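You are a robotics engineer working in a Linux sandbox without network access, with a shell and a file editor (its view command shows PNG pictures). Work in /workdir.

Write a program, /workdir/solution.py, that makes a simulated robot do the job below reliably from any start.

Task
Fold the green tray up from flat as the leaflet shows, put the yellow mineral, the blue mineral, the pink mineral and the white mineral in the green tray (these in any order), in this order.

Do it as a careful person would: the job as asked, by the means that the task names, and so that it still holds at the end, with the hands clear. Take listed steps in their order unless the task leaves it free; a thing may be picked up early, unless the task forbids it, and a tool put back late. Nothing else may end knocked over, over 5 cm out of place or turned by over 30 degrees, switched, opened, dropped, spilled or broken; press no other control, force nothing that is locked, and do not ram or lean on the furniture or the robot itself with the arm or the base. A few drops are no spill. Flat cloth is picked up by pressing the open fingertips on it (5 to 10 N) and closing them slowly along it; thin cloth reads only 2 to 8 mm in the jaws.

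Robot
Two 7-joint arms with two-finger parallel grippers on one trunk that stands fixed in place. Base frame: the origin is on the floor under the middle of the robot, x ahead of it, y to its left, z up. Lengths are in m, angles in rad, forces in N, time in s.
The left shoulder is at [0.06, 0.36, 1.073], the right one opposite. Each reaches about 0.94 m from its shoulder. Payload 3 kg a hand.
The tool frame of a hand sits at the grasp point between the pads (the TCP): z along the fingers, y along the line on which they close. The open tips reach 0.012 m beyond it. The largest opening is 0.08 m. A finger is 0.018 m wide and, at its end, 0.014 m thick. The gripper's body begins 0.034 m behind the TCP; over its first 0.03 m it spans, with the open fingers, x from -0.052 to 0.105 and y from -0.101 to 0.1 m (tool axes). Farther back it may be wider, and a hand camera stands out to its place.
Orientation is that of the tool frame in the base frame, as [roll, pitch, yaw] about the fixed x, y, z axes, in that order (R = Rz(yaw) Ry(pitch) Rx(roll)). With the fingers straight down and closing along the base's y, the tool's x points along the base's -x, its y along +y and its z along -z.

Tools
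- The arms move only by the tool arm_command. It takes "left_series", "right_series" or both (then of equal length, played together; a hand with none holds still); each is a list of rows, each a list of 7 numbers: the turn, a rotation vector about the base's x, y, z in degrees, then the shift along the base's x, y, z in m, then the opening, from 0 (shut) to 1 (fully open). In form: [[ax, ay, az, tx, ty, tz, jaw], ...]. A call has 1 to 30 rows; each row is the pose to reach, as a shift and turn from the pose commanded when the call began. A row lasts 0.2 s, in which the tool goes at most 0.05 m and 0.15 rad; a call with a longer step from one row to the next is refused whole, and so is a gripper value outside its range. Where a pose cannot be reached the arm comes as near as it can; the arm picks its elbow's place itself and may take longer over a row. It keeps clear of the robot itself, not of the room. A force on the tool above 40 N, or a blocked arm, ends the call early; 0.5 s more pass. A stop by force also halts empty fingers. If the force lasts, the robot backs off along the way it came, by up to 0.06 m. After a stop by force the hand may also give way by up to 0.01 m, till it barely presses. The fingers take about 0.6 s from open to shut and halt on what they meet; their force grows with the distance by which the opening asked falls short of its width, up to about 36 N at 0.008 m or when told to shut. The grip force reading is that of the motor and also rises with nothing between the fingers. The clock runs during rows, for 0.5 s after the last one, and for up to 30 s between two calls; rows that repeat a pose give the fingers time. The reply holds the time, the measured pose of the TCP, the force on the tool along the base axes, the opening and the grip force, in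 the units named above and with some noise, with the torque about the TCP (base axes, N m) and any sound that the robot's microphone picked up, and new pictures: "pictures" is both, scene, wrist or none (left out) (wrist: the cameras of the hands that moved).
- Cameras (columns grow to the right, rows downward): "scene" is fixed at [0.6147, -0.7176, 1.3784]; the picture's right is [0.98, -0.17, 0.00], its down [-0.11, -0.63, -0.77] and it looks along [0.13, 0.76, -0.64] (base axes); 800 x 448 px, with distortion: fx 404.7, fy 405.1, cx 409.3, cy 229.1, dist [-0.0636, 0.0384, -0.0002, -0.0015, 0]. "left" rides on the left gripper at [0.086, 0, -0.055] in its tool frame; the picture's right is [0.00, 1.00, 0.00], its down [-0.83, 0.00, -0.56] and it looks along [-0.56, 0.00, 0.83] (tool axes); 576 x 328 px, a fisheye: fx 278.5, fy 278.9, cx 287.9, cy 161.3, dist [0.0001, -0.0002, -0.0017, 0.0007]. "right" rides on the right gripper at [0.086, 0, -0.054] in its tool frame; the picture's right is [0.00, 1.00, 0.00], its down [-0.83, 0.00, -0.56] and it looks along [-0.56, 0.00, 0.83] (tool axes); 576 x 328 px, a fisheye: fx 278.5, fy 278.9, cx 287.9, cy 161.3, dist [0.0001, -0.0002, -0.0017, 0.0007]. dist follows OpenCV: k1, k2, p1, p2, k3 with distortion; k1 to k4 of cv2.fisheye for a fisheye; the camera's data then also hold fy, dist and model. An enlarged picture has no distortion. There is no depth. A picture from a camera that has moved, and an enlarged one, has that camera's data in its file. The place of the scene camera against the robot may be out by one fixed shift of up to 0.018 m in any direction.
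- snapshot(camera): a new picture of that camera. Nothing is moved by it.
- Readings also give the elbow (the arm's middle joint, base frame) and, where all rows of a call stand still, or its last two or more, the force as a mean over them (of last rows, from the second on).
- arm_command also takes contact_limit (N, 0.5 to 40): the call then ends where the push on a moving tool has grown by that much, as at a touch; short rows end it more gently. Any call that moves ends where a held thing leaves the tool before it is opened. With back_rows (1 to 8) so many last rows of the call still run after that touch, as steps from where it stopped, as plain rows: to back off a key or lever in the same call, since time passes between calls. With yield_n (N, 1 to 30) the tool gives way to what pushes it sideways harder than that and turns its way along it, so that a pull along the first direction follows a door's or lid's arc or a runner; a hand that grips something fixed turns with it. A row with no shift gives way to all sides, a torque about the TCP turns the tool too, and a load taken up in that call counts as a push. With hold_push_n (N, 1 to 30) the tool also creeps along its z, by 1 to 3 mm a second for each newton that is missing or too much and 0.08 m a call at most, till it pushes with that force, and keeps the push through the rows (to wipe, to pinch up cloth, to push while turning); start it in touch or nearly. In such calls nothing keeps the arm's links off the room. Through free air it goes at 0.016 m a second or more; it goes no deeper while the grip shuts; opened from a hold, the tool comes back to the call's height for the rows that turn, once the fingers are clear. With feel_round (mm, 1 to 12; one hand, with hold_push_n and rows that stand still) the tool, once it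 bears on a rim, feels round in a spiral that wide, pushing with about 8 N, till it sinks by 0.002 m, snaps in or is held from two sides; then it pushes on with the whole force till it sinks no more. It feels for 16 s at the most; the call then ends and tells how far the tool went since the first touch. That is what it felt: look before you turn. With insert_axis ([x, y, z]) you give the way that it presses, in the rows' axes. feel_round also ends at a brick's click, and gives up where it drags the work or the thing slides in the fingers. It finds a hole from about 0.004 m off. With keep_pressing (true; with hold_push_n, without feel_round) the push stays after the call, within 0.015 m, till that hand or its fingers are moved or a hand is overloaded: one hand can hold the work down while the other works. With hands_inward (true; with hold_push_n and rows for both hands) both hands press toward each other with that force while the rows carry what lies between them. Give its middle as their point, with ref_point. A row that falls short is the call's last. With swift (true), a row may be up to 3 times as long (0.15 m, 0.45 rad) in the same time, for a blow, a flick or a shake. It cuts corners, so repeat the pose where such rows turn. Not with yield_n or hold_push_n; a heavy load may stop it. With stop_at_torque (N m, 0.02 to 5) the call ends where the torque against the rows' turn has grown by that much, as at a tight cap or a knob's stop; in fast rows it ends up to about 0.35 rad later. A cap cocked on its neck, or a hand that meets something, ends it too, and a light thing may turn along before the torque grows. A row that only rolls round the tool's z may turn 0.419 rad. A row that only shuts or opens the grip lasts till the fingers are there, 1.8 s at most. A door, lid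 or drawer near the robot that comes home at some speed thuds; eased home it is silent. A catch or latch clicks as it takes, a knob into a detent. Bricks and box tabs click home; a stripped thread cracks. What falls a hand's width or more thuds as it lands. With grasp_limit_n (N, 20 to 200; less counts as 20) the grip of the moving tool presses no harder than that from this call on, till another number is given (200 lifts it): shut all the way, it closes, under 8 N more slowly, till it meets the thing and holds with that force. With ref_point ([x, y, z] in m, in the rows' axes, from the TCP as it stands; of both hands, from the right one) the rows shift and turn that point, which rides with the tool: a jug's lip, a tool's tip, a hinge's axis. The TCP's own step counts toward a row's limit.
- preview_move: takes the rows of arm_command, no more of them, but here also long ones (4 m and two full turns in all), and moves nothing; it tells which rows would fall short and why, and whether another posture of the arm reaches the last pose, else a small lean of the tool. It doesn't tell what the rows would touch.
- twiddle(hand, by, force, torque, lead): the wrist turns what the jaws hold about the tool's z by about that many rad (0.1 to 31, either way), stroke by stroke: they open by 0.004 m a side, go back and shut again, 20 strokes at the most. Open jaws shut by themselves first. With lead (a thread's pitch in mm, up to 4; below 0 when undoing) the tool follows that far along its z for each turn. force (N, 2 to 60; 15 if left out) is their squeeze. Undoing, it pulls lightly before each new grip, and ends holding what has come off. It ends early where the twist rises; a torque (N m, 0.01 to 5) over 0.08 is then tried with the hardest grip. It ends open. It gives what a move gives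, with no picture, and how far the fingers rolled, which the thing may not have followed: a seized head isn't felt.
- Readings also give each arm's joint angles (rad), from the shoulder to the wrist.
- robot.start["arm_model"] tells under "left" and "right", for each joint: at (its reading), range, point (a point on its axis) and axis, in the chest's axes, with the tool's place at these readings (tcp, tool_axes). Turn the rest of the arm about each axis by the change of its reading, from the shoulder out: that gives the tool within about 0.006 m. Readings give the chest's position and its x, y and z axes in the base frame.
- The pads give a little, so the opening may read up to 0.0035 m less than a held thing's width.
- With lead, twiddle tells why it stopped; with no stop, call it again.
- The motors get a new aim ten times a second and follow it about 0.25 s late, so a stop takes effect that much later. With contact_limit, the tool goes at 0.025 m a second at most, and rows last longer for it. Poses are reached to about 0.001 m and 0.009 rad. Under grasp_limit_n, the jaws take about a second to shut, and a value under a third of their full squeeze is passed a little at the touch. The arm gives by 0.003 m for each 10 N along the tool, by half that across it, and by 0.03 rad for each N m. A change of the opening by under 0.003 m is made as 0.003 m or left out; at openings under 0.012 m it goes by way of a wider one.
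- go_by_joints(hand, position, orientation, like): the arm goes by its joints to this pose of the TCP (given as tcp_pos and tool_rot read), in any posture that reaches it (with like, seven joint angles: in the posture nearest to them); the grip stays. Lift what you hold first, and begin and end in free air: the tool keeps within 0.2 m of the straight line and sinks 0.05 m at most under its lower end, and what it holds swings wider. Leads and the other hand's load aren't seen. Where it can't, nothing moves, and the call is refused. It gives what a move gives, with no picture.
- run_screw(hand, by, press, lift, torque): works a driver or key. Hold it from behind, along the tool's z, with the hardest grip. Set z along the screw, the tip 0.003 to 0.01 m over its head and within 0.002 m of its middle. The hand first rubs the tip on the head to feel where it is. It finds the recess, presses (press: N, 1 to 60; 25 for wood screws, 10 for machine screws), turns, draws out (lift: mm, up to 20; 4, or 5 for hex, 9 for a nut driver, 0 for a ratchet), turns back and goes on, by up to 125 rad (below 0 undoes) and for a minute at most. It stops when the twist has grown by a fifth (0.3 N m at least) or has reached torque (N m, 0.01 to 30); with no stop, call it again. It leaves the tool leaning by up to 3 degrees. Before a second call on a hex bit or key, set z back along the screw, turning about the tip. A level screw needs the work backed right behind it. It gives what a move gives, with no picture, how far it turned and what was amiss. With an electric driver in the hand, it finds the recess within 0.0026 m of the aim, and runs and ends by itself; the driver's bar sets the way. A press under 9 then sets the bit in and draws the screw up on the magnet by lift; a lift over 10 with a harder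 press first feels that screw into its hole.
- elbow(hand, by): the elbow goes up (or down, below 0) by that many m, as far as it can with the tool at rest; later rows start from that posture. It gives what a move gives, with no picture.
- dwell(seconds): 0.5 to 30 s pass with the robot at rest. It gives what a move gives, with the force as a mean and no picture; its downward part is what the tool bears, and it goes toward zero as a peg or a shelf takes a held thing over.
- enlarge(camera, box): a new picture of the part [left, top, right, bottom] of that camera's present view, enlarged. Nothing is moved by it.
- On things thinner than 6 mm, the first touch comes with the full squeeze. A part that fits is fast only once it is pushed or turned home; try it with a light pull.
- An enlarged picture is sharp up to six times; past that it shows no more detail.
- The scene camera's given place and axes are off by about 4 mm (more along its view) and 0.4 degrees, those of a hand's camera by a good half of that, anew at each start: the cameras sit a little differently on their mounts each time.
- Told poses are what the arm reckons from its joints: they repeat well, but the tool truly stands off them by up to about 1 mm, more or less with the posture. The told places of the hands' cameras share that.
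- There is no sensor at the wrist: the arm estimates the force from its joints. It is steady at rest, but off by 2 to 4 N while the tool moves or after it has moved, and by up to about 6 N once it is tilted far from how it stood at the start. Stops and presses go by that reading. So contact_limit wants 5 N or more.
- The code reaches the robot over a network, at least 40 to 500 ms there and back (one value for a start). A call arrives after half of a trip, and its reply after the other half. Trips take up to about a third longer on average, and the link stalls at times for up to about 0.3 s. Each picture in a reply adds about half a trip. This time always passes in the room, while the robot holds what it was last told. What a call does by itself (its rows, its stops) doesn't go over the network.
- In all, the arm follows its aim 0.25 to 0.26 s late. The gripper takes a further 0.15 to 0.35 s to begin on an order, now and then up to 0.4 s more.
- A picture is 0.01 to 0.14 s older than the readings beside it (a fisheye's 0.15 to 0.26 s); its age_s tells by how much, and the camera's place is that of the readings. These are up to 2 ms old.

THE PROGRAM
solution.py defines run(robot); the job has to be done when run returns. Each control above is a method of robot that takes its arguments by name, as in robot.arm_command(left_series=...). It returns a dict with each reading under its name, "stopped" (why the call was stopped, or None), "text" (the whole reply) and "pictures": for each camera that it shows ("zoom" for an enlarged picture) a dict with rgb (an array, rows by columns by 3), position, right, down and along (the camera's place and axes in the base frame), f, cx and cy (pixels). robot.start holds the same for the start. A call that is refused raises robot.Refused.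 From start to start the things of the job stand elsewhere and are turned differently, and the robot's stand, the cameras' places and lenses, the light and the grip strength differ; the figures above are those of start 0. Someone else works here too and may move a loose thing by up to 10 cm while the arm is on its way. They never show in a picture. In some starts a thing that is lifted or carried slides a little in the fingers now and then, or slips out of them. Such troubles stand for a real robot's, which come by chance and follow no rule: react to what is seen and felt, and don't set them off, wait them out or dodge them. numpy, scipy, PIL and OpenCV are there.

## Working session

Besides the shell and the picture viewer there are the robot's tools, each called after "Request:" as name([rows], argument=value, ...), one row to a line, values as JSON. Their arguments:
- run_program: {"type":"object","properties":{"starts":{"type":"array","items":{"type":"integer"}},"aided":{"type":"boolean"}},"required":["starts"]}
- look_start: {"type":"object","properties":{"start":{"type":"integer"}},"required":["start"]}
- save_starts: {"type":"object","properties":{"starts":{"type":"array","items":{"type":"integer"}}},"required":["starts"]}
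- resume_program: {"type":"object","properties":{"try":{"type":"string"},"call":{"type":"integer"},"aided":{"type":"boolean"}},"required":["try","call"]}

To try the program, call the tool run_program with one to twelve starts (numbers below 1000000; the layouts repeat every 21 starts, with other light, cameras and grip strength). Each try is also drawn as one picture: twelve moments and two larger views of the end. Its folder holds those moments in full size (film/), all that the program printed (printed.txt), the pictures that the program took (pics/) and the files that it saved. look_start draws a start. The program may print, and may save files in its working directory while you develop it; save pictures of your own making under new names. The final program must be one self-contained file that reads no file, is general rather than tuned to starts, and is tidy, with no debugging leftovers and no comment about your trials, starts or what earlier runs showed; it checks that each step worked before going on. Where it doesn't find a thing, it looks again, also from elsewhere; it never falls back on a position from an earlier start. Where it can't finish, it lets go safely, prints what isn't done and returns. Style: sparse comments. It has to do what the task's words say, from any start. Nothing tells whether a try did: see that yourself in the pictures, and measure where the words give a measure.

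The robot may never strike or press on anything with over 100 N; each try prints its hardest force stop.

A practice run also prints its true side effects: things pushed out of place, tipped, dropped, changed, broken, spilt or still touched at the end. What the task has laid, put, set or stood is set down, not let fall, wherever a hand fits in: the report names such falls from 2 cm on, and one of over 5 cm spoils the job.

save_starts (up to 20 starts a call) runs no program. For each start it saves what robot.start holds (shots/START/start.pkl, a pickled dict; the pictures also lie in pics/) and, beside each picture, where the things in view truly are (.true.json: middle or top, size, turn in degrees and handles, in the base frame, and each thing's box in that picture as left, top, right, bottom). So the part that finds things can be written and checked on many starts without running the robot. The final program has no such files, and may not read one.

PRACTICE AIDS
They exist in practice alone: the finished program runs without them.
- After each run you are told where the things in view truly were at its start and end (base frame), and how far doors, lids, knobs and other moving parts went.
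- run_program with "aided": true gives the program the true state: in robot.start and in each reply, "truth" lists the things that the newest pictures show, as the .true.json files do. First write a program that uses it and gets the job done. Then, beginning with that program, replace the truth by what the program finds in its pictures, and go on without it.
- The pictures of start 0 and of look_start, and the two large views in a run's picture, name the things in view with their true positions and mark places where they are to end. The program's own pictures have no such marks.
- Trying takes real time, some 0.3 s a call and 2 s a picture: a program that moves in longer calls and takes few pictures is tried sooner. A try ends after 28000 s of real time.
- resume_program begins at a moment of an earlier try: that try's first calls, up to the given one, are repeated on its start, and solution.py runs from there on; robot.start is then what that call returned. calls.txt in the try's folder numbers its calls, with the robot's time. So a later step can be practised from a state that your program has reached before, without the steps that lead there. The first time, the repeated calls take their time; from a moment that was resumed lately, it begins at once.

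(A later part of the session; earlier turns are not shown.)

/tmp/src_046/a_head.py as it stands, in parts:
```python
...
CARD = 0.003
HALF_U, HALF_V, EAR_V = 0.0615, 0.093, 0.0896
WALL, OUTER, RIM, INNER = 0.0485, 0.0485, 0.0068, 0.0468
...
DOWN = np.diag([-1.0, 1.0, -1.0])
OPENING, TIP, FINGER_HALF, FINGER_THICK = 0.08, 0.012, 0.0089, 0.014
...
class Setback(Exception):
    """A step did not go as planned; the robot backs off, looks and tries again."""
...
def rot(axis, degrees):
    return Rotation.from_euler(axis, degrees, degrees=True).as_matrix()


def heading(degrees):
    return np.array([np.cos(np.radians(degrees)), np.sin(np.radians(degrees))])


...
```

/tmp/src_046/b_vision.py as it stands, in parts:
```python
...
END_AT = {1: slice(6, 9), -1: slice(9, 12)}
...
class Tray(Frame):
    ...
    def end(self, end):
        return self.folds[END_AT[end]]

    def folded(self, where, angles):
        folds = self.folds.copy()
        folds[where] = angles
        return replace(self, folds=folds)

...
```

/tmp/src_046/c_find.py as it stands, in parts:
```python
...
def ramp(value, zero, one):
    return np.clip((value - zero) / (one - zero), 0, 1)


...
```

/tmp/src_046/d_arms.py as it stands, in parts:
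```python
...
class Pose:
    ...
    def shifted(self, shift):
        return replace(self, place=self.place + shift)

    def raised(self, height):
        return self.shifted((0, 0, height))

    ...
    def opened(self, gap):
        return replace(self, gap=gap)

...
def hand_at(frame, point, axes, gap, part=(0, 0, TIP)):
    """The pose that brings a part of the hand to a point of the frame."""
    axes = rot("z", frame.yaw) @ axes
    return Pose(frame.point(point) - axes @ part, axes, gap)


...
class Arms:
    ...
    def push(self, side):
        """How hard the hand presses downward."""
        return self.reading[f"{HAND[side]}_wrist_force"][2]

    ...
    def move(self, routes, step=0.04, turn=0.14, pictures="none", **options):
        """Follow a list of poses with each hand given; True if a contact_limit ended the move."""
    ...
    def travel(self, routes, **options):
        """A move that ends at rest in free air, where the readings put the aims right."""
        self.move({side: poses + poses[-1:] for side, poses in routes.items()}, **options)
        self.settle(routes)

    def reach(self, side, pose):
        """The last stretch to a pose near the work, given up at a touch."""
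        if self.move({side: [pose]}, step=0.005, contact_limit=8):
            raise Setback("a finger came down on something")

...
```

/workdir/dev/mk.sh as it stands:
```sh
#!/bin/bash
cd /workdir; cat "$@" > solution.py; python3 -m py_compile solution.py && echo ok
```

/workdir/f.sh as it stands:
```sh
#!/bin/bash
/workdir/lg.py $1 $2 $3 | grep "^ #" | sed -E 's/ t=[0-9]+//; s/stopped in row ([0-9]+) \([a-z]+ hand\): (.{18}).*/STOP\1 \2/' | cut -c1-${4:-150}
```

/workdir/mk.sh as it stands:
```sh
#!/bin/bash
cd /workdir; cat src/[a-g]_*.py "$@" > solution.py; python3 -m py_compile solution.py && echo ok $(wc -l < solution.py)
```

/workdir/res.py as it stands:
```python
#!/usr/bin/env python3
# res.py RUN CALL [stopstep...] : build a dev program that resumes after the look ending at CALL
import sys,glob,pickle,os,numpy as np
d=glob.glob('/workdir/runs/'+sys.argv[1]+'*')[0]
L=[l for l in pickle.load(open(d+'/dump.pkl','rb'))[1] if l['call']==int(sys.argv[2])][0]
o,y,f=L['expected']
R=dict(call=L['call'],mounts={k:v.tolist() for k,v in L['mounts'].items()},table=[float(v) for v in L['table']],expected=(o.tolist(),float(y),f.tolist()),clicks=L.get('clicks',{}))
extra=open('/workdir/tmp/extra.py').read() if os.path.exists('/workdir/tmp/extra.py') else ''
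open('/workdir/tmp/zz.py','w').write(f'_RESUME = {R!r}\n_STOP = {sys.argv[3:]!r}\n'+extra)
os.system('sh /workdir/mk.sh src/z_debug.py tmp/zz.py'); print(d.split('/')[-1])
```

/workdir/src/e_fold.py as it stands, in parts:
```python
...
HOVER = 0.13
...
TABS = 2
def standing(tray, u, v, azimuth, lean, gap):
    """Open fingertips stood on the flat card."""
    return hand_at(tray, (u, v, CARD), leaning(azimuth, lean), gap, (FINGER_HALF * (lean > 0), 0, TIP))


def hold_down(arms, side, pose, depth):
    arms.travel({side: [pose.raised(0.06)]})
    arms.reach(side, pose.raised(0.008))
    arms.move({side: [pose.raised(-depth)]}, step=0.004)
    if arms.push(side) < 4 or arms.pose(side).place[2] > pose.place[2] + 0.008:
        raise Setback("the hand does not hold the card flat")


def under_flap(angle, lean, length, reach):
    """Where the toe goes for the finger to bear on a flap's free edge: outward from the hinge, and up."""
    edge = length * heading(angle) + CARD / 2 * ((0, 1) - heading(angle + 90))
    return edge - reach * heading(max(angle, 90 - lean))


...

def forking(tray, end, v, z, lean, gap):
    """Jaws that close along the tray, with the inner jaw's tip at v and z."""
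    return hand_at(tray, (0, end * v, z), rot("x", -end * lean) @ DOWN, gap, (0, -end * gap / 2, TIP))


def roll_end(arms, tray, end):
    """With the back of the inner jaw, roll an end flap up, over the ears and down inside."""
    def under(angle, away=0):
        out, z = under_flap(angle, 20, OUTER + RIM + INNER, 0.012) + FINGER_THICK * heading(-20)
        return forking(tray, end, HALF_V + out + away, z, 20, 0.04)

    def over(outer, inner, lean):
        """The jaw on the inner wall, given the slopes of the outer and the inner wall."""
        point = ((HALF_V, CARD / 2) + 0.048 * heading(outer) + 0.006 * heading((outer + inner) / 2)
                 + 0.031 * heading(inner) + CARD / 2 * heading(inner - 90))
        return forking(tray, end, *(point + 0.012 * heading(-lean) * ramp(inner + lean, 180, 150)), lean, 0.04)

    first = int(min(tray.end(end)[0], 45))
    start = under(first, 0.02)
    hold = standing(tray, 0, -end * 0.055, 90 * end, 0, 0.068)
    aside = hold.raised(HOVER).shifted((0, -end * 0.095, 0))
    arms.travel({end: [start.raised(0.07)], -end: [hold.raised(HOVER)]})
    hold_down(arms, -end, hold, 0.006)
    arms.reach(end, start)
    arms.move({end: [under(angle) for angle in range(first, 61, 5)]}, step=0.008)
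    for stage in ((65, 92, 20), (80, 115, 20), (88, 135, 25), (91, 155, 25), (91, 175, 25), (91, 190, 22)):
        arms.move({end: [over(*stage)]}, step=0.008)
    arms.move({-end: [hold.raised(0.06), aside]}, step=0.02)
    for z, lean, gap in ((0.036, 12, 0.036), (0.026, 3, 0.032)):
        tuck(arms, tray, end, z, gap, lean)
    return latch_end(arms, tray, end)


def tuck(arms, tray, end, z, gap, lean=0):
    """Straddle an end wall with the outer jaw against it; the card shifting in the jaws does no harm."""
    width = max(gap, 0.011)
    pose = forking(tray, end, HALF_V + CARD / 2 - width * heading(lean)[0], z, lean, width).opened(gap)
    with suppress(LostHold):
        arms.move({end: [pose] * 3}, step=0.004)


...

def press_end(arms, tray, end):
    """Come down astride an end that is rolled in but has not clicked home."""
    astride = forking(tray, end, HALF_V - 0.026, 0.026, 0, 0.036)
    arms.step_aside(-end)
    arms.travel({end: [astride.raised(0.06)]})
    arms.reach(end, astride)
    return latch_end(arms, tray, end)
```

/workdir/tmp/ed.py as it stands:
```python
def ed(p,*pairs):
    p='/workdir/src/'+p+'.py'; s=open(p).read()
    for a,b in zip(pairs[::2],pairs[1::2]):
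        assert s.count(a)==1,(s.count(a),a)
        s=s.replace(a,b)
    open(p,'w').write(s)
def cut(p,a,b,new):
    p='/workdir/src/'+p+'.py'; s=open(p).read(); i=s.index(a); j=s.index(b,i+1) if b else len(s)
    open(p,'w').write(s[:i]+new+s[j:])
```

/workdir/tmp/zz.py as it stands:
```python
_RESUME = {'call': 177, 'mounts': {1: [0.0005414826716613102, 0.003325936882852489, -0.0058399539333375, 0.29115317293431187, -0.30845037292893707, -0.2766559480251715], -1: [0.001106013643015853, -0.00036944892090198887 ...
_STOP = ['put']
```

```bash
cd /workdir; ./lg.py 047; ./f.sh 047 179 222
```

```text
== 047_start11
 > 0.614,-0.038,-0 V4 F=84 B=85 LF=92/93 LB=91/90 RF=91/92 RB=89/89 Lo=35/35 Lt=10/9
roll left end in #179 [#197 lost] [#199 40N] > 0.588,-0.008,-34 V4 LF=80/87 Lo=53/51 Lt=52/57 Li=60/54
set tray square on table #206 > 0.611,-0.039,0 V4
roll left end in #217 [#231 40N] > 0.611,-0.047,0 V4 LF=25/93 LB=23/90 Lo=46/41 Lt=35/69 Li=12/21
roll left end in #237 [#251 40N] > 0.613,-0.054,-0 V4 LF=110/92 LB=112/85 Lt=40/70
roll left end in #257 [#271 40N] > 0.614,-0.058,-0 V4 LF=110/91 LB=113/83 Lt=40/70
roll left end in #279
 #179 L14 z=302.5 F=3,0,0 g=80.1 R14 z=302.5 F=-2,-0,1 g=79.7 | - - 93 90 92 89 35 9 1 0 0 0 @0.613,-0.039,0 t0 
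 #180 L13 z=105.8 F=-1,-1,1 g=39.9 R13 z=133.5 F=0,-1,2 g=68.9 | 85 85 - 90 92 89 35 9 1 0 0 - @0.613,-0.039,0 t0 
 #181 R3 z=63.6 F=-3,-1,2 g=68.9 | 85 85 - - 92 89 35 9 1 0 0 0 @0.613,-0.039,0 t0 
 #182 R11 z=11.5 F=-1,1,1 g=68.9 | 85 85 93 - 92 89 - 9 1 0 0 0 @0.613,-0.039,0 t0 
 #183 R4 z=3.2 F=-5,-2,16 g=69.0 | 85 85 93 - 92 89 - 9 1 0 0 0 @0.613,-0.039,0 t0 
 #184 L15 z=35.4 F=0,-1,1 g=39.9 (R 17) | 85 85 - - 92 89 35 9 1 0 0 0 @0.613,-0.039,0 t0 
 #185 L13 z=65.8 F=1,-1,-1 g=39.9 (R 16) | 85 85 - 90 92 89 52 11 3 0 0 - @0.613,-0.039,0 t0 
 #186 L4 z=70.6 F=0,1,1 g=39.9 (R 17) | 85 85 93 90 92 89 69 14 4 0 - - @0.613,-0.039,0 t0 
 #187 L4 z=72.2 F=-0,1,1 g=39.9 (R 16) | 85 85 93 90 92 89 87 14 4 0 - - @0.613,-0.039,0 t0 
 #188 L3 z=65.1 F=2,2,1 g=39.6 (R 16) | 85 85 99 99 92 89 91 29 12 0 - - @0.613,-0.039,0 t0 
 #189 L3 z=60.3 F=1,3,3 g=39.8 (R 16) | 85 85 101 101 92 89 91 49 12 0 - - @0.613,-0.039,0 t0 
 #190 L2 z=49.5 F=-1,2,4 g=39.9 (R 16) | 85 84 101 101 92 89 91 67 11 0 - - @0.613,-0.039,0 t0 
 #191 L1 z=42.2 F=2,-1,3 g=40.1 (R 16) | 84 84 93 90 92 89 90 82 11 0 - - @0.613,-0.039,0 t0 
 #192 R10 z=133.8 F=-4,-2,2 g=68.9 | 84 84 93 90 92 89 90 85 9 - 0 - @0.613,-0.039,0 t0 
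 #193 L5 z=33.4 F=-0,-1,4 g=36.4 | 86 86 93 90 92 89 90 98 17 - 0 - @0.614,-0.038,0 t0 
 #194 L4 z=27.0 F=2,-2,2 g=31.8 | 87 86 92 90 92 89 90 99 36 - 0 - @0.613,-0.038,0 t0 
 #195 L4 z=23.3 F=1,-2,2 g=24.7 | 87 86 91 90 91 89 90 99 51 - 0 - @0.613,-0.038,0 t0 
 #196 L5 z=14.1 F=3,3,6 g=25.2 | 87 86 90 90 91 89 90 99 57 - 0 - @0.613,-0.037,0 t0 
 #197 L3 z=14.3 F=0,1,3 g=17.7 | 86 85 90 90 91 89 90 78 89 - 0 - @0.613,-0.037,0 t0 STOP3 the held thing lef
 #198 L3 z=14.1 F=1,1,5 g=13.6 | 86 85 90 90 91 89 90 71 102 - 0 - @0.613,-0.038,0 t0 
 #199 L4 z=7.2 F=0,-3,3 g=16.7 | 86 85 89 89 91 89 89 75 96 - 0 - @0.613,-0.038,0 t0 STOP4 passed its limit a
 #200 L3 z=7.4 F=2,-1,2 g=31.5 | 86 85 89 89 91 89 87 75 77 - 0 - @0.613,-0.031,0 t0 
 #201 L5 z=66.9 F=1,-1,-1 g=31.6 | 86 85 89 89 - 89 87 74 77 - 0 0 @0.613,-0.029,0 t4 
 #202 R3 z=133.3 F=-1,0,1 g=79.7 | 86 85 89 89 - 89 87 74 77 - 0 0 @0.613,-0.029,0 t4 
 #203 R5 z=193.2 F=0,-2,2 g=79.7 | 86 85 89 89 91 89 87 74 77 - 0 - @0.613,-0.029,0 t4 
 #204 L13 z=218.7 F=1,1,-0 g=80.1 R13 z=218.4 F=-2,-2,0 g=79.7 | 85 85 87 87 - 88 51 57 54 0 1 - @0.588,-0.008,-33 t0 
 #205 L14 z=302.8 F=2,-1,0 g=80.1 R14 z=303.3 F=0,-2,0 g=79.7 | 85 - 87 87 - 88 51 57 54 0 1 1 @0.588,-0.008,-33 t0 
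 #206 go_by | 85 - 87 87 - 88 51 57 54 0 1 1 @0.588,-0.008,-33 t0 
 #207 R5 z=303.6 F=0,1,-0 g=79.7 | 85 85 87 87 91 88 51 57 54 - - 1 @0.588,-0.008,-33 t0 
 #208 L17 z=156.2 F=1,-1,1 g=32.0 | 85 85 87 87 91 88 51 57 54 0 - - @0.588,-0.008,-33 t0 
 #209 L4 z=57.7 F=1,-2,1 g=32.0 | 85 85 87 87 91 88 51 57 54 0 - - @0.588,-0.008,-33 t0 
 #210 L7 z=28.0 F=0,0,2 g=32.0 | 85 85 87 87 91 88 51 57 54 0 - - @0.588,-0.008,-33 t0 
 #211 L3 z=28.1 F=0,0,2 g=2.7 | 85 85 87 87 91 88 51 57 54 0 - - @0.587,-0.009,-34 t0 
 #212 L9 z=39.5 F=1,-0,0 g=2.7 | 80 85 87 87 91 88 51 57 54 0 - - @0.610,-0.041,0 t5 
 #213 L3 z=28.3 F=2,-0,0 g=2.7 | 85 85 87 87 91 88 51 57 54 0 - - @0.611,-0.040,0 t0 
 #214 L3 z=28.3 F=2,-0,0 g=31.8 | 85 85 87 87 91 88 51 57 54 0 - - @0.611,-0.040,0 t0 
 #215 L4 z=97.4 F=1,-1,0 g=31.8 | 85 85 87 87 91 88 51 57 54 0 - - @0.611,-0.040,0 t0 
 #216 L13 z=218.9 F=2,-0,-0 g=79.7 R13 z=217.7 F=-2,0,4 g=79.7 | - - 87 87 91 88 51 57 54 0 1 1 @0.611,-0.040,0 t0 
 #217 L14 z=303.2 F=1,-1,-1 g=79.7 R14 z=303.9 F=-1,1,-0 g=79.7 | - - 87 87 91 88 51 57 54 0 1 1 @0.611,-0.040,0 t0 
 #218 L13 z=119.1 F=0,-0,1 g=39.8 R13 z=132.6 F=-1,-2,2 g=68.9 | 85 85 - 87 91 88 51 57 54 0 1 - @0.611,-0.040,0 t0 
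 #219 R3 z=63.4 F=-2,1,2 g=68.9 | 85 85 - - 91 88 51 57 54 0 1 1 @0.611,-0.040,0 t0 
 #220 R11 z=11.3 F=0,0,2 g=68.9 | 85 85 87 - 91 88 - 57 54 0 1 1 @0.611,-0.040,0 t0 
 #221 R4 z=3.4 F=-3,-3,14 g=68.7 | 85 85 87 - 91 88 - 57 54 0 1 1 @0.611,-0.040,0 t0 
 #222 L14 z=50.1 F=-0,-0,0 g=39.8 (R 15) | 85 85 - - 91 88 51 57 54 0 1 1 @0.611,-0.040,0 t0 
```

```bash
cd /workdir && grep -h "passed its" runs/047_start11/log.txt runs/046_start11/log.txt | sed 's/.*@//' | cut -c1-200; ./f.sh 047 223 232; grep -n "tuck\|def latch" -A3 dev/st.py | head -60
```

```text
0.613,-0.038,0 t0 stopped in row 4 (left hand): passed its limit at 41 N (the readings are from after the stop); the commanded pose is now
0.611,-0.047,0 t0 stopped in row 3 (left hand): passed its limit at 44 N (the readings are from after the stop); the commanded pose is now
0.612,-0.055,0 t0 stopped in row 5 (left hand): passed its limit at 43 N (the readings are from after the stop); the commanded pose is now
0.614,-0.059,0 t0 stopped in row 4 (left hand): passed its limit at 44 N (the readings are from after the stop); the commanded pose is now
0.613,-0.043,0 t0 stopped in row 4 (right hand): passed its limit at 40 N (the readings are from after the stop); the commanded pose is no
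 #223 L9 z=66.0 F=1,-0,2 g=39.8 (R 15) | 85 85 87 - 91 88 51 57 54 0 1 - @0.611,-0.040,0 t0 
 #224 L4 z=70.5 F=0,-0,1 g=39.8 (R 14) | 85 85 87 87 91 88 51 57 54 0 - - @0.611,-0.040,0 t0 
 #225 L4 z=71.9 F=1,0,-0 g=39.8 (R 15) | 85 85 87 87 91 88 51 57 54 0 - - @0.611,-0.040,0 t0 
 #226 L3 z=65.3 F=1,2,-0 g=39.8 (R 16) | 85 85 87 87 91 88 51 57 54 0 - - @0.611,-0.040,0 t0 
 #227 L3 z=62.0 F=-1,4,7 g=39.8 (R 14) | 85 85 91 93 91 88 56 70 48 0 - - @0.611,-0.040,0 t0 
 #228 L2 z=57.5 F=-6,11,22 g=39.9 (R 13) | 85 85 94 96 91 88 55 104 7 0 - - @0.611,-0.040,0 t0 
 #229 L1 z=55.7 F=-8,10,32 g=39.4 (R 12) | 85 85 95 96 91 88 55 116 -8 0 - - @0.611,-0.040,0 t0 
 #230 (L 35) R10 z=133.3 F=-2,0,2 g=68.9 | 85 85 95 96 91 88 55 119 -12 - 1 - @0.611,-0.040,0 t0 
 #231 L5 z=53.5 F=2,-1,-1 g=49.5 | 85 85 93 90 91 88 43 93 24 - 1 - @0.611,-0.047,0 t0 STOP3 passed its limit a
 #232 L3 z=53.4 F=0,0,1 g=64.3 | 85 85 93 90 91 88 35 86 27 - 1 - @0.611,-0.049,0 t0 
```

```bash
cd /workdir && python3 - <<'EOF'
exec(open('/workdir/tmp/ed.py').read())
cut('e_fold','def forking(','def press_end(','''def forking(tray, end, v, z, lean, gap):
    """Jaws that close along the tray, with the inner jaw's tip at v and z."""
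    return hand_at(tray, (0, end * v, z), rot("x", -end * lean) @ DOWN, gap, (0, -end * gap / 2, TIP))


def rolling_way(tray, end):
    """The back of the inner jaw lifts the flap by its edge, bends it over the ears and comes to lie on top."""
    def under(angle, away=0):
        out, z = under_flap(angle, 20, OUTER + RIM + INNER, 0.012) + FINGER_THICK * heading(-20)
        return forking(tray, end, HALF_V + out + away, z, 20, 0.04)

    def over(outer, inner, lean):
        point = ((HALF_V, CARD / 2) + 0.048 * heading(outer) + 0.006 * heading((outer + inner) / 2)
                 + 0.031 * heading(inner) + CARD / 2 * heading(inner - 90))
        return forking(tray, end, *(point + 0.012 * heading(-lean) * ramp(inner + lean, 180, 150)), lean, 0.04)

    first = int(min(tray.end(end)[0], 45))
    slopes = ((65, 92, 20), (80, 115, 20), (88, 135, 25), (91, 155, 25), (91, 175, 25), (91, 190, 22))
    return [[under(first, 0.02)], [under(angle) for angle in range(first, 61, 5)], *([over(*at)] for at in slopes)]


def gathering_way(tray, end):
    """Wide jaws take in an end that has been rolled and has sprung open; the outer jaw stands it up."""
    def at(v, z, gap):
        return forking(tray, end, *((v, z) - gap * heading(-27)), 27, gap)

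    outer = HALF_V + OUTER * heading(tray.end(end)[0])[0] + 0.01
    return [[at(outer, 0.028, OPENING)], [at(HALF_V, 0.034, OPENING)], [at(HALF_V, 0.034, 0.06)], [at(HALF_V, 0.032, 0.042)]]


def roll_end(arms, tray, end):
    """Roll an end flap over the ears and down inside, with the other hand holding the floor."""
    (start,), *way = (gathering_way if sum(tray.end(end)[1:]) > 85 else rolling_way)(tray, end)
    hold = standing(tray, 0, -end * 0.055, 90 * end, 0, 0.068)
    arms.travel({end: [start.raised(0.07)], -end: [hold.raised(HOVER)]})
    hold_down(arms, -end, hold, 0.006)
    arms.reach(end, start)
    for poses in way:
        with suppress(LostHold):
            arms.move({end: poses}, step=0.008)
        if arms.push(end) > 20:
            raise Setback("the flap does not give")
    arms.move({-end: [hold.raised(0.06), hold.raised(HOVER).shifted((0, -end * 0.095, 0))]}, step=0.02)
    for z, lean, gap in ((0.036, 12, 0.036), (0.026, 3, 0.032)):
        tuck(arms, tray, end, z, gap, lean)
    return latch_end(arms, tray, end)


def tuck(arms, tray, end, z, gap, lean=0):
    """Straddle an end wall with the outer jaw against it; the card shifting in the jaws does no harm."""
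    width = max(gap, 0.011)
    pose = forking(tray, end, HALF_V + CARD / 2 - width * heading(lean)[0], z, lean, width).opened(gap)
    with suppress(LostHold):
        arms.move({end: [pose] * 3}, step=0.004)
    return arms.gap(end)


def latch_end(arms, tray, end):
    """Squeeze the rolled end till its tabs are over their slots, and let the palm press them home as the jaws ease."""
    before = arms.clicks
    for z, gap in ((0.022, 0.025), (0.013, 0.025), (0.012, 0.018)):
        tuck(arms, tray, end, z, gap)
    for _ in range(5):
        thickness = tuck(arms, tray, end, 0.012, 0)
        tuck(arms, tray, end, 0.012, thickness + 0.0035)
        if thickness < 0.0115:
            break
    else:
        raise Setback("the inner wall is stuck")
    for depth in (0.001, 0.001, 0.002, 0.003, 0.004, 0.004):
        home = arms.clicks >= before + TABS
        for z, gap in ((0.005, arms.aim[end].gap), (0.005, 0), (0, 0), (0, 0.0135)):
            tuck(arms, tray, end, z - depth, gap)
        if home:
            break
    tuck(arms, tray, end, 0.02, 0.02)
    arms.move({end: [arms.aim[end].opened(0.035)] * 2 + [arms.aim[end].opened(0.035).raised(0.06)]}, step=0.02)
    return tray.folded(END_AT[end], 90)


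''')
EOF
tail -2 runs/047_start11/calls.txt; head -2 runs/047_start11/calls.txt; ./res.py 046_start11 177 "put"
```

```text
278 799.0 s go_by_joints
279 800.3 s go_by_joints
1 1.8 s arm_command
2 5.3 s go_by_joints
ok 1325
046_start11
```

Request:
resume_program(try="046_start11", call=177, aided=true)

```text
start 11: the program ran to its end; ended at 745 s after 82 calls; force stops 0; side effects: none; picture: runs/048_start11/film.png
truly, at the start (base frame, m): green tray middle [0.728, -0.083, 0.741], turned -68.0 degrees; yellow mineral middle [0.592, 0.172, 0.758], turned -103.0 degrees; green tray inside top [0.732, -0.082, 0.743], turned -68.0 degrees; blue mineral middle [0.635, 0.266, 0.759], turned -121.0 degrees; pink mineral middle [0.61, -0.329, 0.759], turned -108.0 degrees; white mineral middle [0.909, -0.311, 0.759], turned -48.0 degrees; green tray right front ear middle [0.695, -0.223, 0.741], turned to 0.0 degrees (shut 90.0, open 0.0); green tray left inner wall middle [0.663, 0.075, 0.741], turned to 0.0 degrees (shut 90.0, open 0.0); green tray front wall middle [0.649, -0.116, 0.741], turned to 0.0 degrees (shut 90.0, open 0.0); green tray left wall top middle [0.673, 0.051, 0.741], turned to 0.0 degrees (shut 90.0, open 0.0); green tray left outer wall middle [0.684, 0.025, 0.741], turned to 0.0 degrees (shut 90.0, open 0.0); green tray right outer wall middle [0.773, -0.192, 0.741], turned to 0.0 degrees (shut 90.0, open 0.0); green tray right wall top middle [0.784, -0.217, 0.741], turned to 0.0 degrees (shut 90.0, open 0.0); green tray left front ear middle [0.606, -0.007, 0.741], turned to 0.0 degrees (shut 90.0, open 0.0); green tray left back ear middle [0.762, 0.057, 0.741], turned to 0.0 degrees (shut 90.0, open 0.0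); green tray right inner wall middle [0.794, -0.242, 0.741], turned to 0.0 degrees (shut 90.0, open 0.0)
truly, at the end (base frame, m): green tray middle [0.613, -0.038, 0.741], turned -90.0 degrees; yellow mineral middle [0.712, 0.229, 0.758], turned -89.0 degrees; green tray inside top [0.617, -0.038, 0.743], turned -90.0 degrees; blue mineral middle [0.709, 0.314, 0.759], turned -89.0 degrees; pink mineral middle [0.714, -0.357, 0.759], turned -90.0 degrees; white mineral middle [0.8, -0.331, 0.759], turned -87.0 degrees; green tray right wall top middle [0.613, -0.128, 0.79], turned to 89.2 degrees (shut 90.0, open 0.0); green tray left wall top middle [0.613, 0.052, 0.79], turned to 88.6 degrees (shut 90.0, open 0.0); green tray right outer wall middle [0.613, -0.131, 0.766], turned to 89.4 degrees (shut 90.0, open 0.0); green tray right inner wall middle [0.613, -0.124, 0.766], turned to 90.0 degrees (shut 90.0, open 0.0); green tray left outer wall middle [0.613, 0.056, 0.766], turned to 89.4 degrees (shut 90.0, open 0.0); green tray left inner wall middle [0.613, 0.049, 0.766], turned to 90.6 degrees (shut 90.0, open 0.0); green tray front wall middle [0.551, -0.038, 0.766], turned to 89.4 degrees (shut 90.0, open 0.0); green tray back wall middle [0.675, -0.038, 0.766], turned to 89.4 degrees (shut 90.0, open 0.0)
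truly, parts that move: green tray right front ear turns from 90 (shut) to 0 (open) degrees: 0 at the start, 0 to 91.6 on the way, 89.5 at the end; green tray left inner wall turns from 90 (shut) to 0 (open) degrees: 0 at the start, 0 to 110.3 on the way, 90.6 at the end; green tray front wall turns from 90 (shut) to 0 (open) degrees: 0 at the start, 0 to 89.4 on the way, 89.4 at the end; green tray left wall top turns from 90 (shut) to 0 (open) degrees: 0 at the start, 0 to 99.3 on the way, 88.6 at the end; green tray left outer wall turns from 90 (shut) to 0 (open) degrees: 0 at the start, 0 to 91.2 on the way, 89.4 at the end; green tray right outer wall turns from 90 (shut) to 0 (open) degrees: 0 at the start, 0 to 90.6 on the way, 89.4 at the end; green tray right wall top turns from 90 (shut) to 0 (open) degrees: 0 at the start, -0.1 to 99.7 on the way, 89.2 at the end; green tray left front ear turns from 90 (shut) to 0 (open) degrees: 0 at the start, 0 to 100.5 on the way, 89.5 at the end
Not done: debug stop.
```

```bash
cd /workdir && ./lg.py 048 && wc -l src/* && cat src/a_head.py src/d_arms.py
```

```text
== 048_start11
 > 0.613,-0.039,-0 V4 F=84 B=84 LF=93/93 LB=91/90 RF=91/92 RB=90/89 Lo=33/35 Lt=11/9
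roll left end in #179 [#203 click, click] > 0.614,-0.041,-0 V4 Lo=86/89 Lt=89/89 Li=89/90
crease right end #212 > 0.613,-0.040,-0 V4 Ro=34/36 Rt=7/1
roll right end in #226 [#242 lost] [#247 click, click] > 0.614,-0.038,-0 V4 Ro=86/89 Rt=89/89 Ri=89/90
put yellow in tray #259
   83 src/a_head.py
  245 src/b_vision.py
  133 src/c_find.py
  159 src/d_arms.py
  264 src/e_fold.py
   57 src/f_minerals.py
  299 src/g_job.py
   83 src/z_debug.py
 1323 total
"""Fold the roll-end card tray and stand the four minerals in it.

Tray frame: origin under the middle of the floor, u to the back wall, v to the left end, z up.
Lengths are in m and angles in degrees.
"""
from collections import Counter
from contextlib import suppress
from dataclasses import dataclass, replace
from itertools import product

import cv2
import numpy as np
from scipy.spatial.transform import Rotation

SIDES = (1, -1)
HAND = {1: "left", -1: "right"}
FRONT, BACK = -1, 1
COLOURS = ("yellow", "blue", "pink", "white")

# The blank, from hinge to hinge.
CARD = 0.003
HALF_U, HALF_V, EAR_V = 0.0615, 0.093, 0.0896
WALL, OUTER, RIM, INNER = 0.0485, 0.0485, 0.0068, 0.0468
EAR = np.array([(0.0037, 0), (0.0465, 0), (0.0447, 0.0325), (0.031, 0.057), (0.009, 0.057), (0.004, 0.052)])
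SLOT = np.array([(0.019, 0.0845, CARD), (0.046, 0.0845, CARD), (0.046, 0.0885, CARD), (0.019, 0.0885, CARD)])

# A mineral's square base, and the radius of its crystals at some heights.
BASE_HALF, BASE_HEIGHT = 0.019, 0.010
DOME = ((0.018, 0.011), (0.018, 0.018), (0.014, 0.028), (0.008, 0.035))

# The gripper.
DOWN = np.diag([-1.0, 1.0, -1.0])
OPENING, TIP, FINGER_HALF, FINGER_THICK = 0.08, 0.012, 0.0089, 0.014
CAMERA_AT, CAMERA_TILT = np.array([0.086, 0, -0.055]), 34


class Setback(Exception):
    """A step did not go as planned; the robot backs off, looks and tries again."""


class LostHold(Setback):
    """What was between the jaws has left them."""


class GiveUp(Exception):
    """The job cannot be finished."""


# ---------------------------------------------------------------- geometry

def rot(axis, degrees):
    return Rotation.from_euler(axis, degrees, degrees=True).as_matrix()


def heading(degrees):
    return np.array([np.cos(np.radians(degrees)), np.sin(np.radians(degrees))])


def wrap(degrees, period=360):
    return (degrees + period / 2) % period - period / 2


@dataclass(frozen=True)
class Frame:
    """A place on the table and a turn about the vertical."""
    origin: np.ndarray
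    yaw: float

    def point(self, local):
        return self.origin + np.asarray(local) @ rot("z", self.yaw).T

    def local(self, point):
        return (np.asarray(point) - self.origin) @ rot("z", self.yaw)


def between(start, end, share):
    return Frame(start.origin + share * (end.origin - start.origin), start.yaw + share * (end.yaw - start.yaw))


def is_near(frame, goal, distance, turn):
    return np.linalg.norm(frame.origin - goal.origin) < distance and abs(frame.yaw - goal.yaw) < turn


# ---------------------------------------------------------------- the arms

# Joint angles while the hands look down on the table.
ELBOW_OUT = {1: [-0.95, 0.66, 1.5, 1.89, -0.58, 1.39, 0.75], -1: [-1.09, 0.39, 1.43, 1.97, -0.34, 1.29, 0.48]}


@dataclass(frozen=True)
class Pose:
    """Where a TCP is, the tool's axes, and the gap between the jaws."""
    place: np.ndarray
    axes: np.ndarray
    gap: float

    def shifted(self, shift):
        return replace(self, place=self.place + shift)

    def raised(self, height):
        return self.shifted((0, 0, height))

    def backed(self, distance):
        return self.shifted(-distance * self.axes[:, 2])

    def opened(self, gap):
        return replace(self, gap=gap)

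    def turn_to(self, other):
        return Rotation.from_matrix(other.axes @ self.axes.T).as_rotvec()

    def toward(self, other, share):
        return Pose(self.place + share * (other.place - self.place),
                    Rotation.from_rotvec(share * self.turn_to(other)).as_matrix() @ self.axes,
                    self.gap + share * (other.gap - self.gap))

    def row_to(self, other):
        row = [*np.degrees(self.turn_to(other)), *(other.place - self.place), np.clip(other.gap / OPENING, 0, 1)]
        return [float(number) for number in row]


def leaning(azimuth, lean=0):
    """Tool axes with the fingers down and tilted toward an azimuth, the camera trailing."""
    return rot("z", azimuth) @ rot("y", -lean) @ DOWN


def hand_at(frame, point, axes, gap, part=(0, 0, TIP)):
    """The pose that brings a part of the hand to a point of the frame."""
    axes = rot("z", frame.yaw) @ axes
    return Pose(frame.point(point) - axes @ part, axes, gap)


def camera_at(eye, azimuth, pitch):
    axes = leaning(azimuth, 90 - CAMERA_TILT - pitch)
    return Pose(np.asarray(eye) - axes @ CAMERA_AT, axes, OPENING)


def camera_on(point, azimuth, distance):
    return camera_at(point + distance * np.array([*heading(azimuth) * -heading(64)[0], heading(64)[1]]), azimuth, 64)


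class Arms:
    """Moves both hands through poses, and remembers what each was last told."""

    def __init__(self, robot):
        self.robot, self.reading, self.clicks = robot, robot.start, 0
        self.aim = {side: self.pose(side) for side in SIDES}
        self.shoulder = {side: np.add(robot.start["arm_model"][HAND[side]]["point"][0], robot.start["chest position"])
                         for side in SIDES}

    def pose(self, side):
        axes = Rotation.from_euler("xyz", self.reading[f"{HAND[side]}_tool_rot"]).as_matrix()
        return Pose(np.array(self.reading[f"{HAND[side]}_tcp_pos"]), axes, self.gap(side))

    def gap(self, side):
        return self.reading[f"{HAND[side]}_finger_gap"]

    def push(self, side):
        """How hard the hand presses downward."""
        return self.reading[f"{HAND[side]}_wrist_force"][2]

    def stretch(self, side, points):
        """The level distance from the shoulder."""
        return np.linalg.norm((points - self.shoulder[side])[..., :2], axis=-1)

    def wait(self, seconds):
        self.reading = self.robot.dwell(seconds=seconds)
        self.clicks += self.heard_clicks()

    def heard_clicks(self):
        return sum(line.count("click") for line in self.reading["text"].splitlines() if line.startswith("heard"))

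    def rows(self, routes, step, turn):
        """The routes cut into rows, as many for one hand as for the other."""
        last = {side: self.aim[side] for side in routes}
        for poses in zip(*routes.values()):
            goal = dict(zip(routes, poses))
            count = max(max(np.linalg.norm(goal[side].place - last[side].place) / step,
                            np.linalg.norm(last[side].turn_to(goal[side])) / turn) for side in routes)
            count = max(1, int(np.ceil(count - 1e-6)))
            for row in range(1, count + 1):
                yield {side: last[side].toward(goal[side], row / count) for side in routes}
            last = goal

    def move(self, routes, step=0.04, turn=0.14, pictures="none", **options):
        """Follow a list of poses with each hand given; True if a contact_limit ended the move."""
        rows = list(self.rows(routes, step, turn))
        while rows:
            part, rows = rows[:30], rows[30:]
            series = {f"{HAND[side]}_series": [self.aim[side].row_to(row[side]) for row in part] for side in routes}
            self.reading = self.robot.arm_command(**series, pictures="none" if rows else pictures, **options)
            self.clicks += self.heard_clicks()
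            self.aim.update(part[-1])
            stopped = self.reading["stopped"]
            if stopped or "out of reach" in self.reading["text"]:
                self.settle(routes)
                if not stopped:
                    raise Setback("a pose was out of reach")
                if "left the tool" in stopped:
                    raise LostHold("what the hand held got away")
                if "contact_limit" not in options:
                    raise Setback("a hand met something")
                return True
        return False

    def travel(self, routes, **options):
        """A move that ends at rest in free air, where the readings put the aims right."""
        self.move({side: poses + poses[-1:] for side, poses in routes.items()}, **options)
        self.settle(routes)

    def reach(self, side, pose):
        """The last stretch to a pose near the work, given up at a touch."""
        if self.move({side: [pose]}, step=0.005, contact_limit=8):
            raise Setback("a finger came down on something")

    def settle(self, sides):
        for side in sides:
            self.aim[side] = self.pose(side).opened(self.aim[side].gap)

    def step_aside(self, side):
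        self.travel({side: [self.aim[side].shifted((0, 0.14 * side, 0))]})

    def spread_elbows(self):
        """With the elbows out, the forearms leave each other room."""
        for side in SIDES:
            hand = HAND[side]
            if abs(np.subtract(self.reading[f"{hand}_joint angles"], ELBOW_OUT[side])).max() > 0.25:
                with suppress(self.robot.Refused):
                    self.reading = self.robot.go_by_joints(hand=hand, position=self.reading[f"{hand}_tcp_pos"],
                                                           orientation=self.reading[f"{hand}_tool_rot"],
                                                           like=ELBOW_OUT[side])
                self.settle([side])

    def grip(self, side, gap):
        """Set the jaws where the hand stands; the gap that they reach."""
        self.move({side: [self.aim[side].opened(gap)] * 3})
        return self.gap(side)

    def picture(self, side):
        return self.reading["pictures"][HAND[side]]
```

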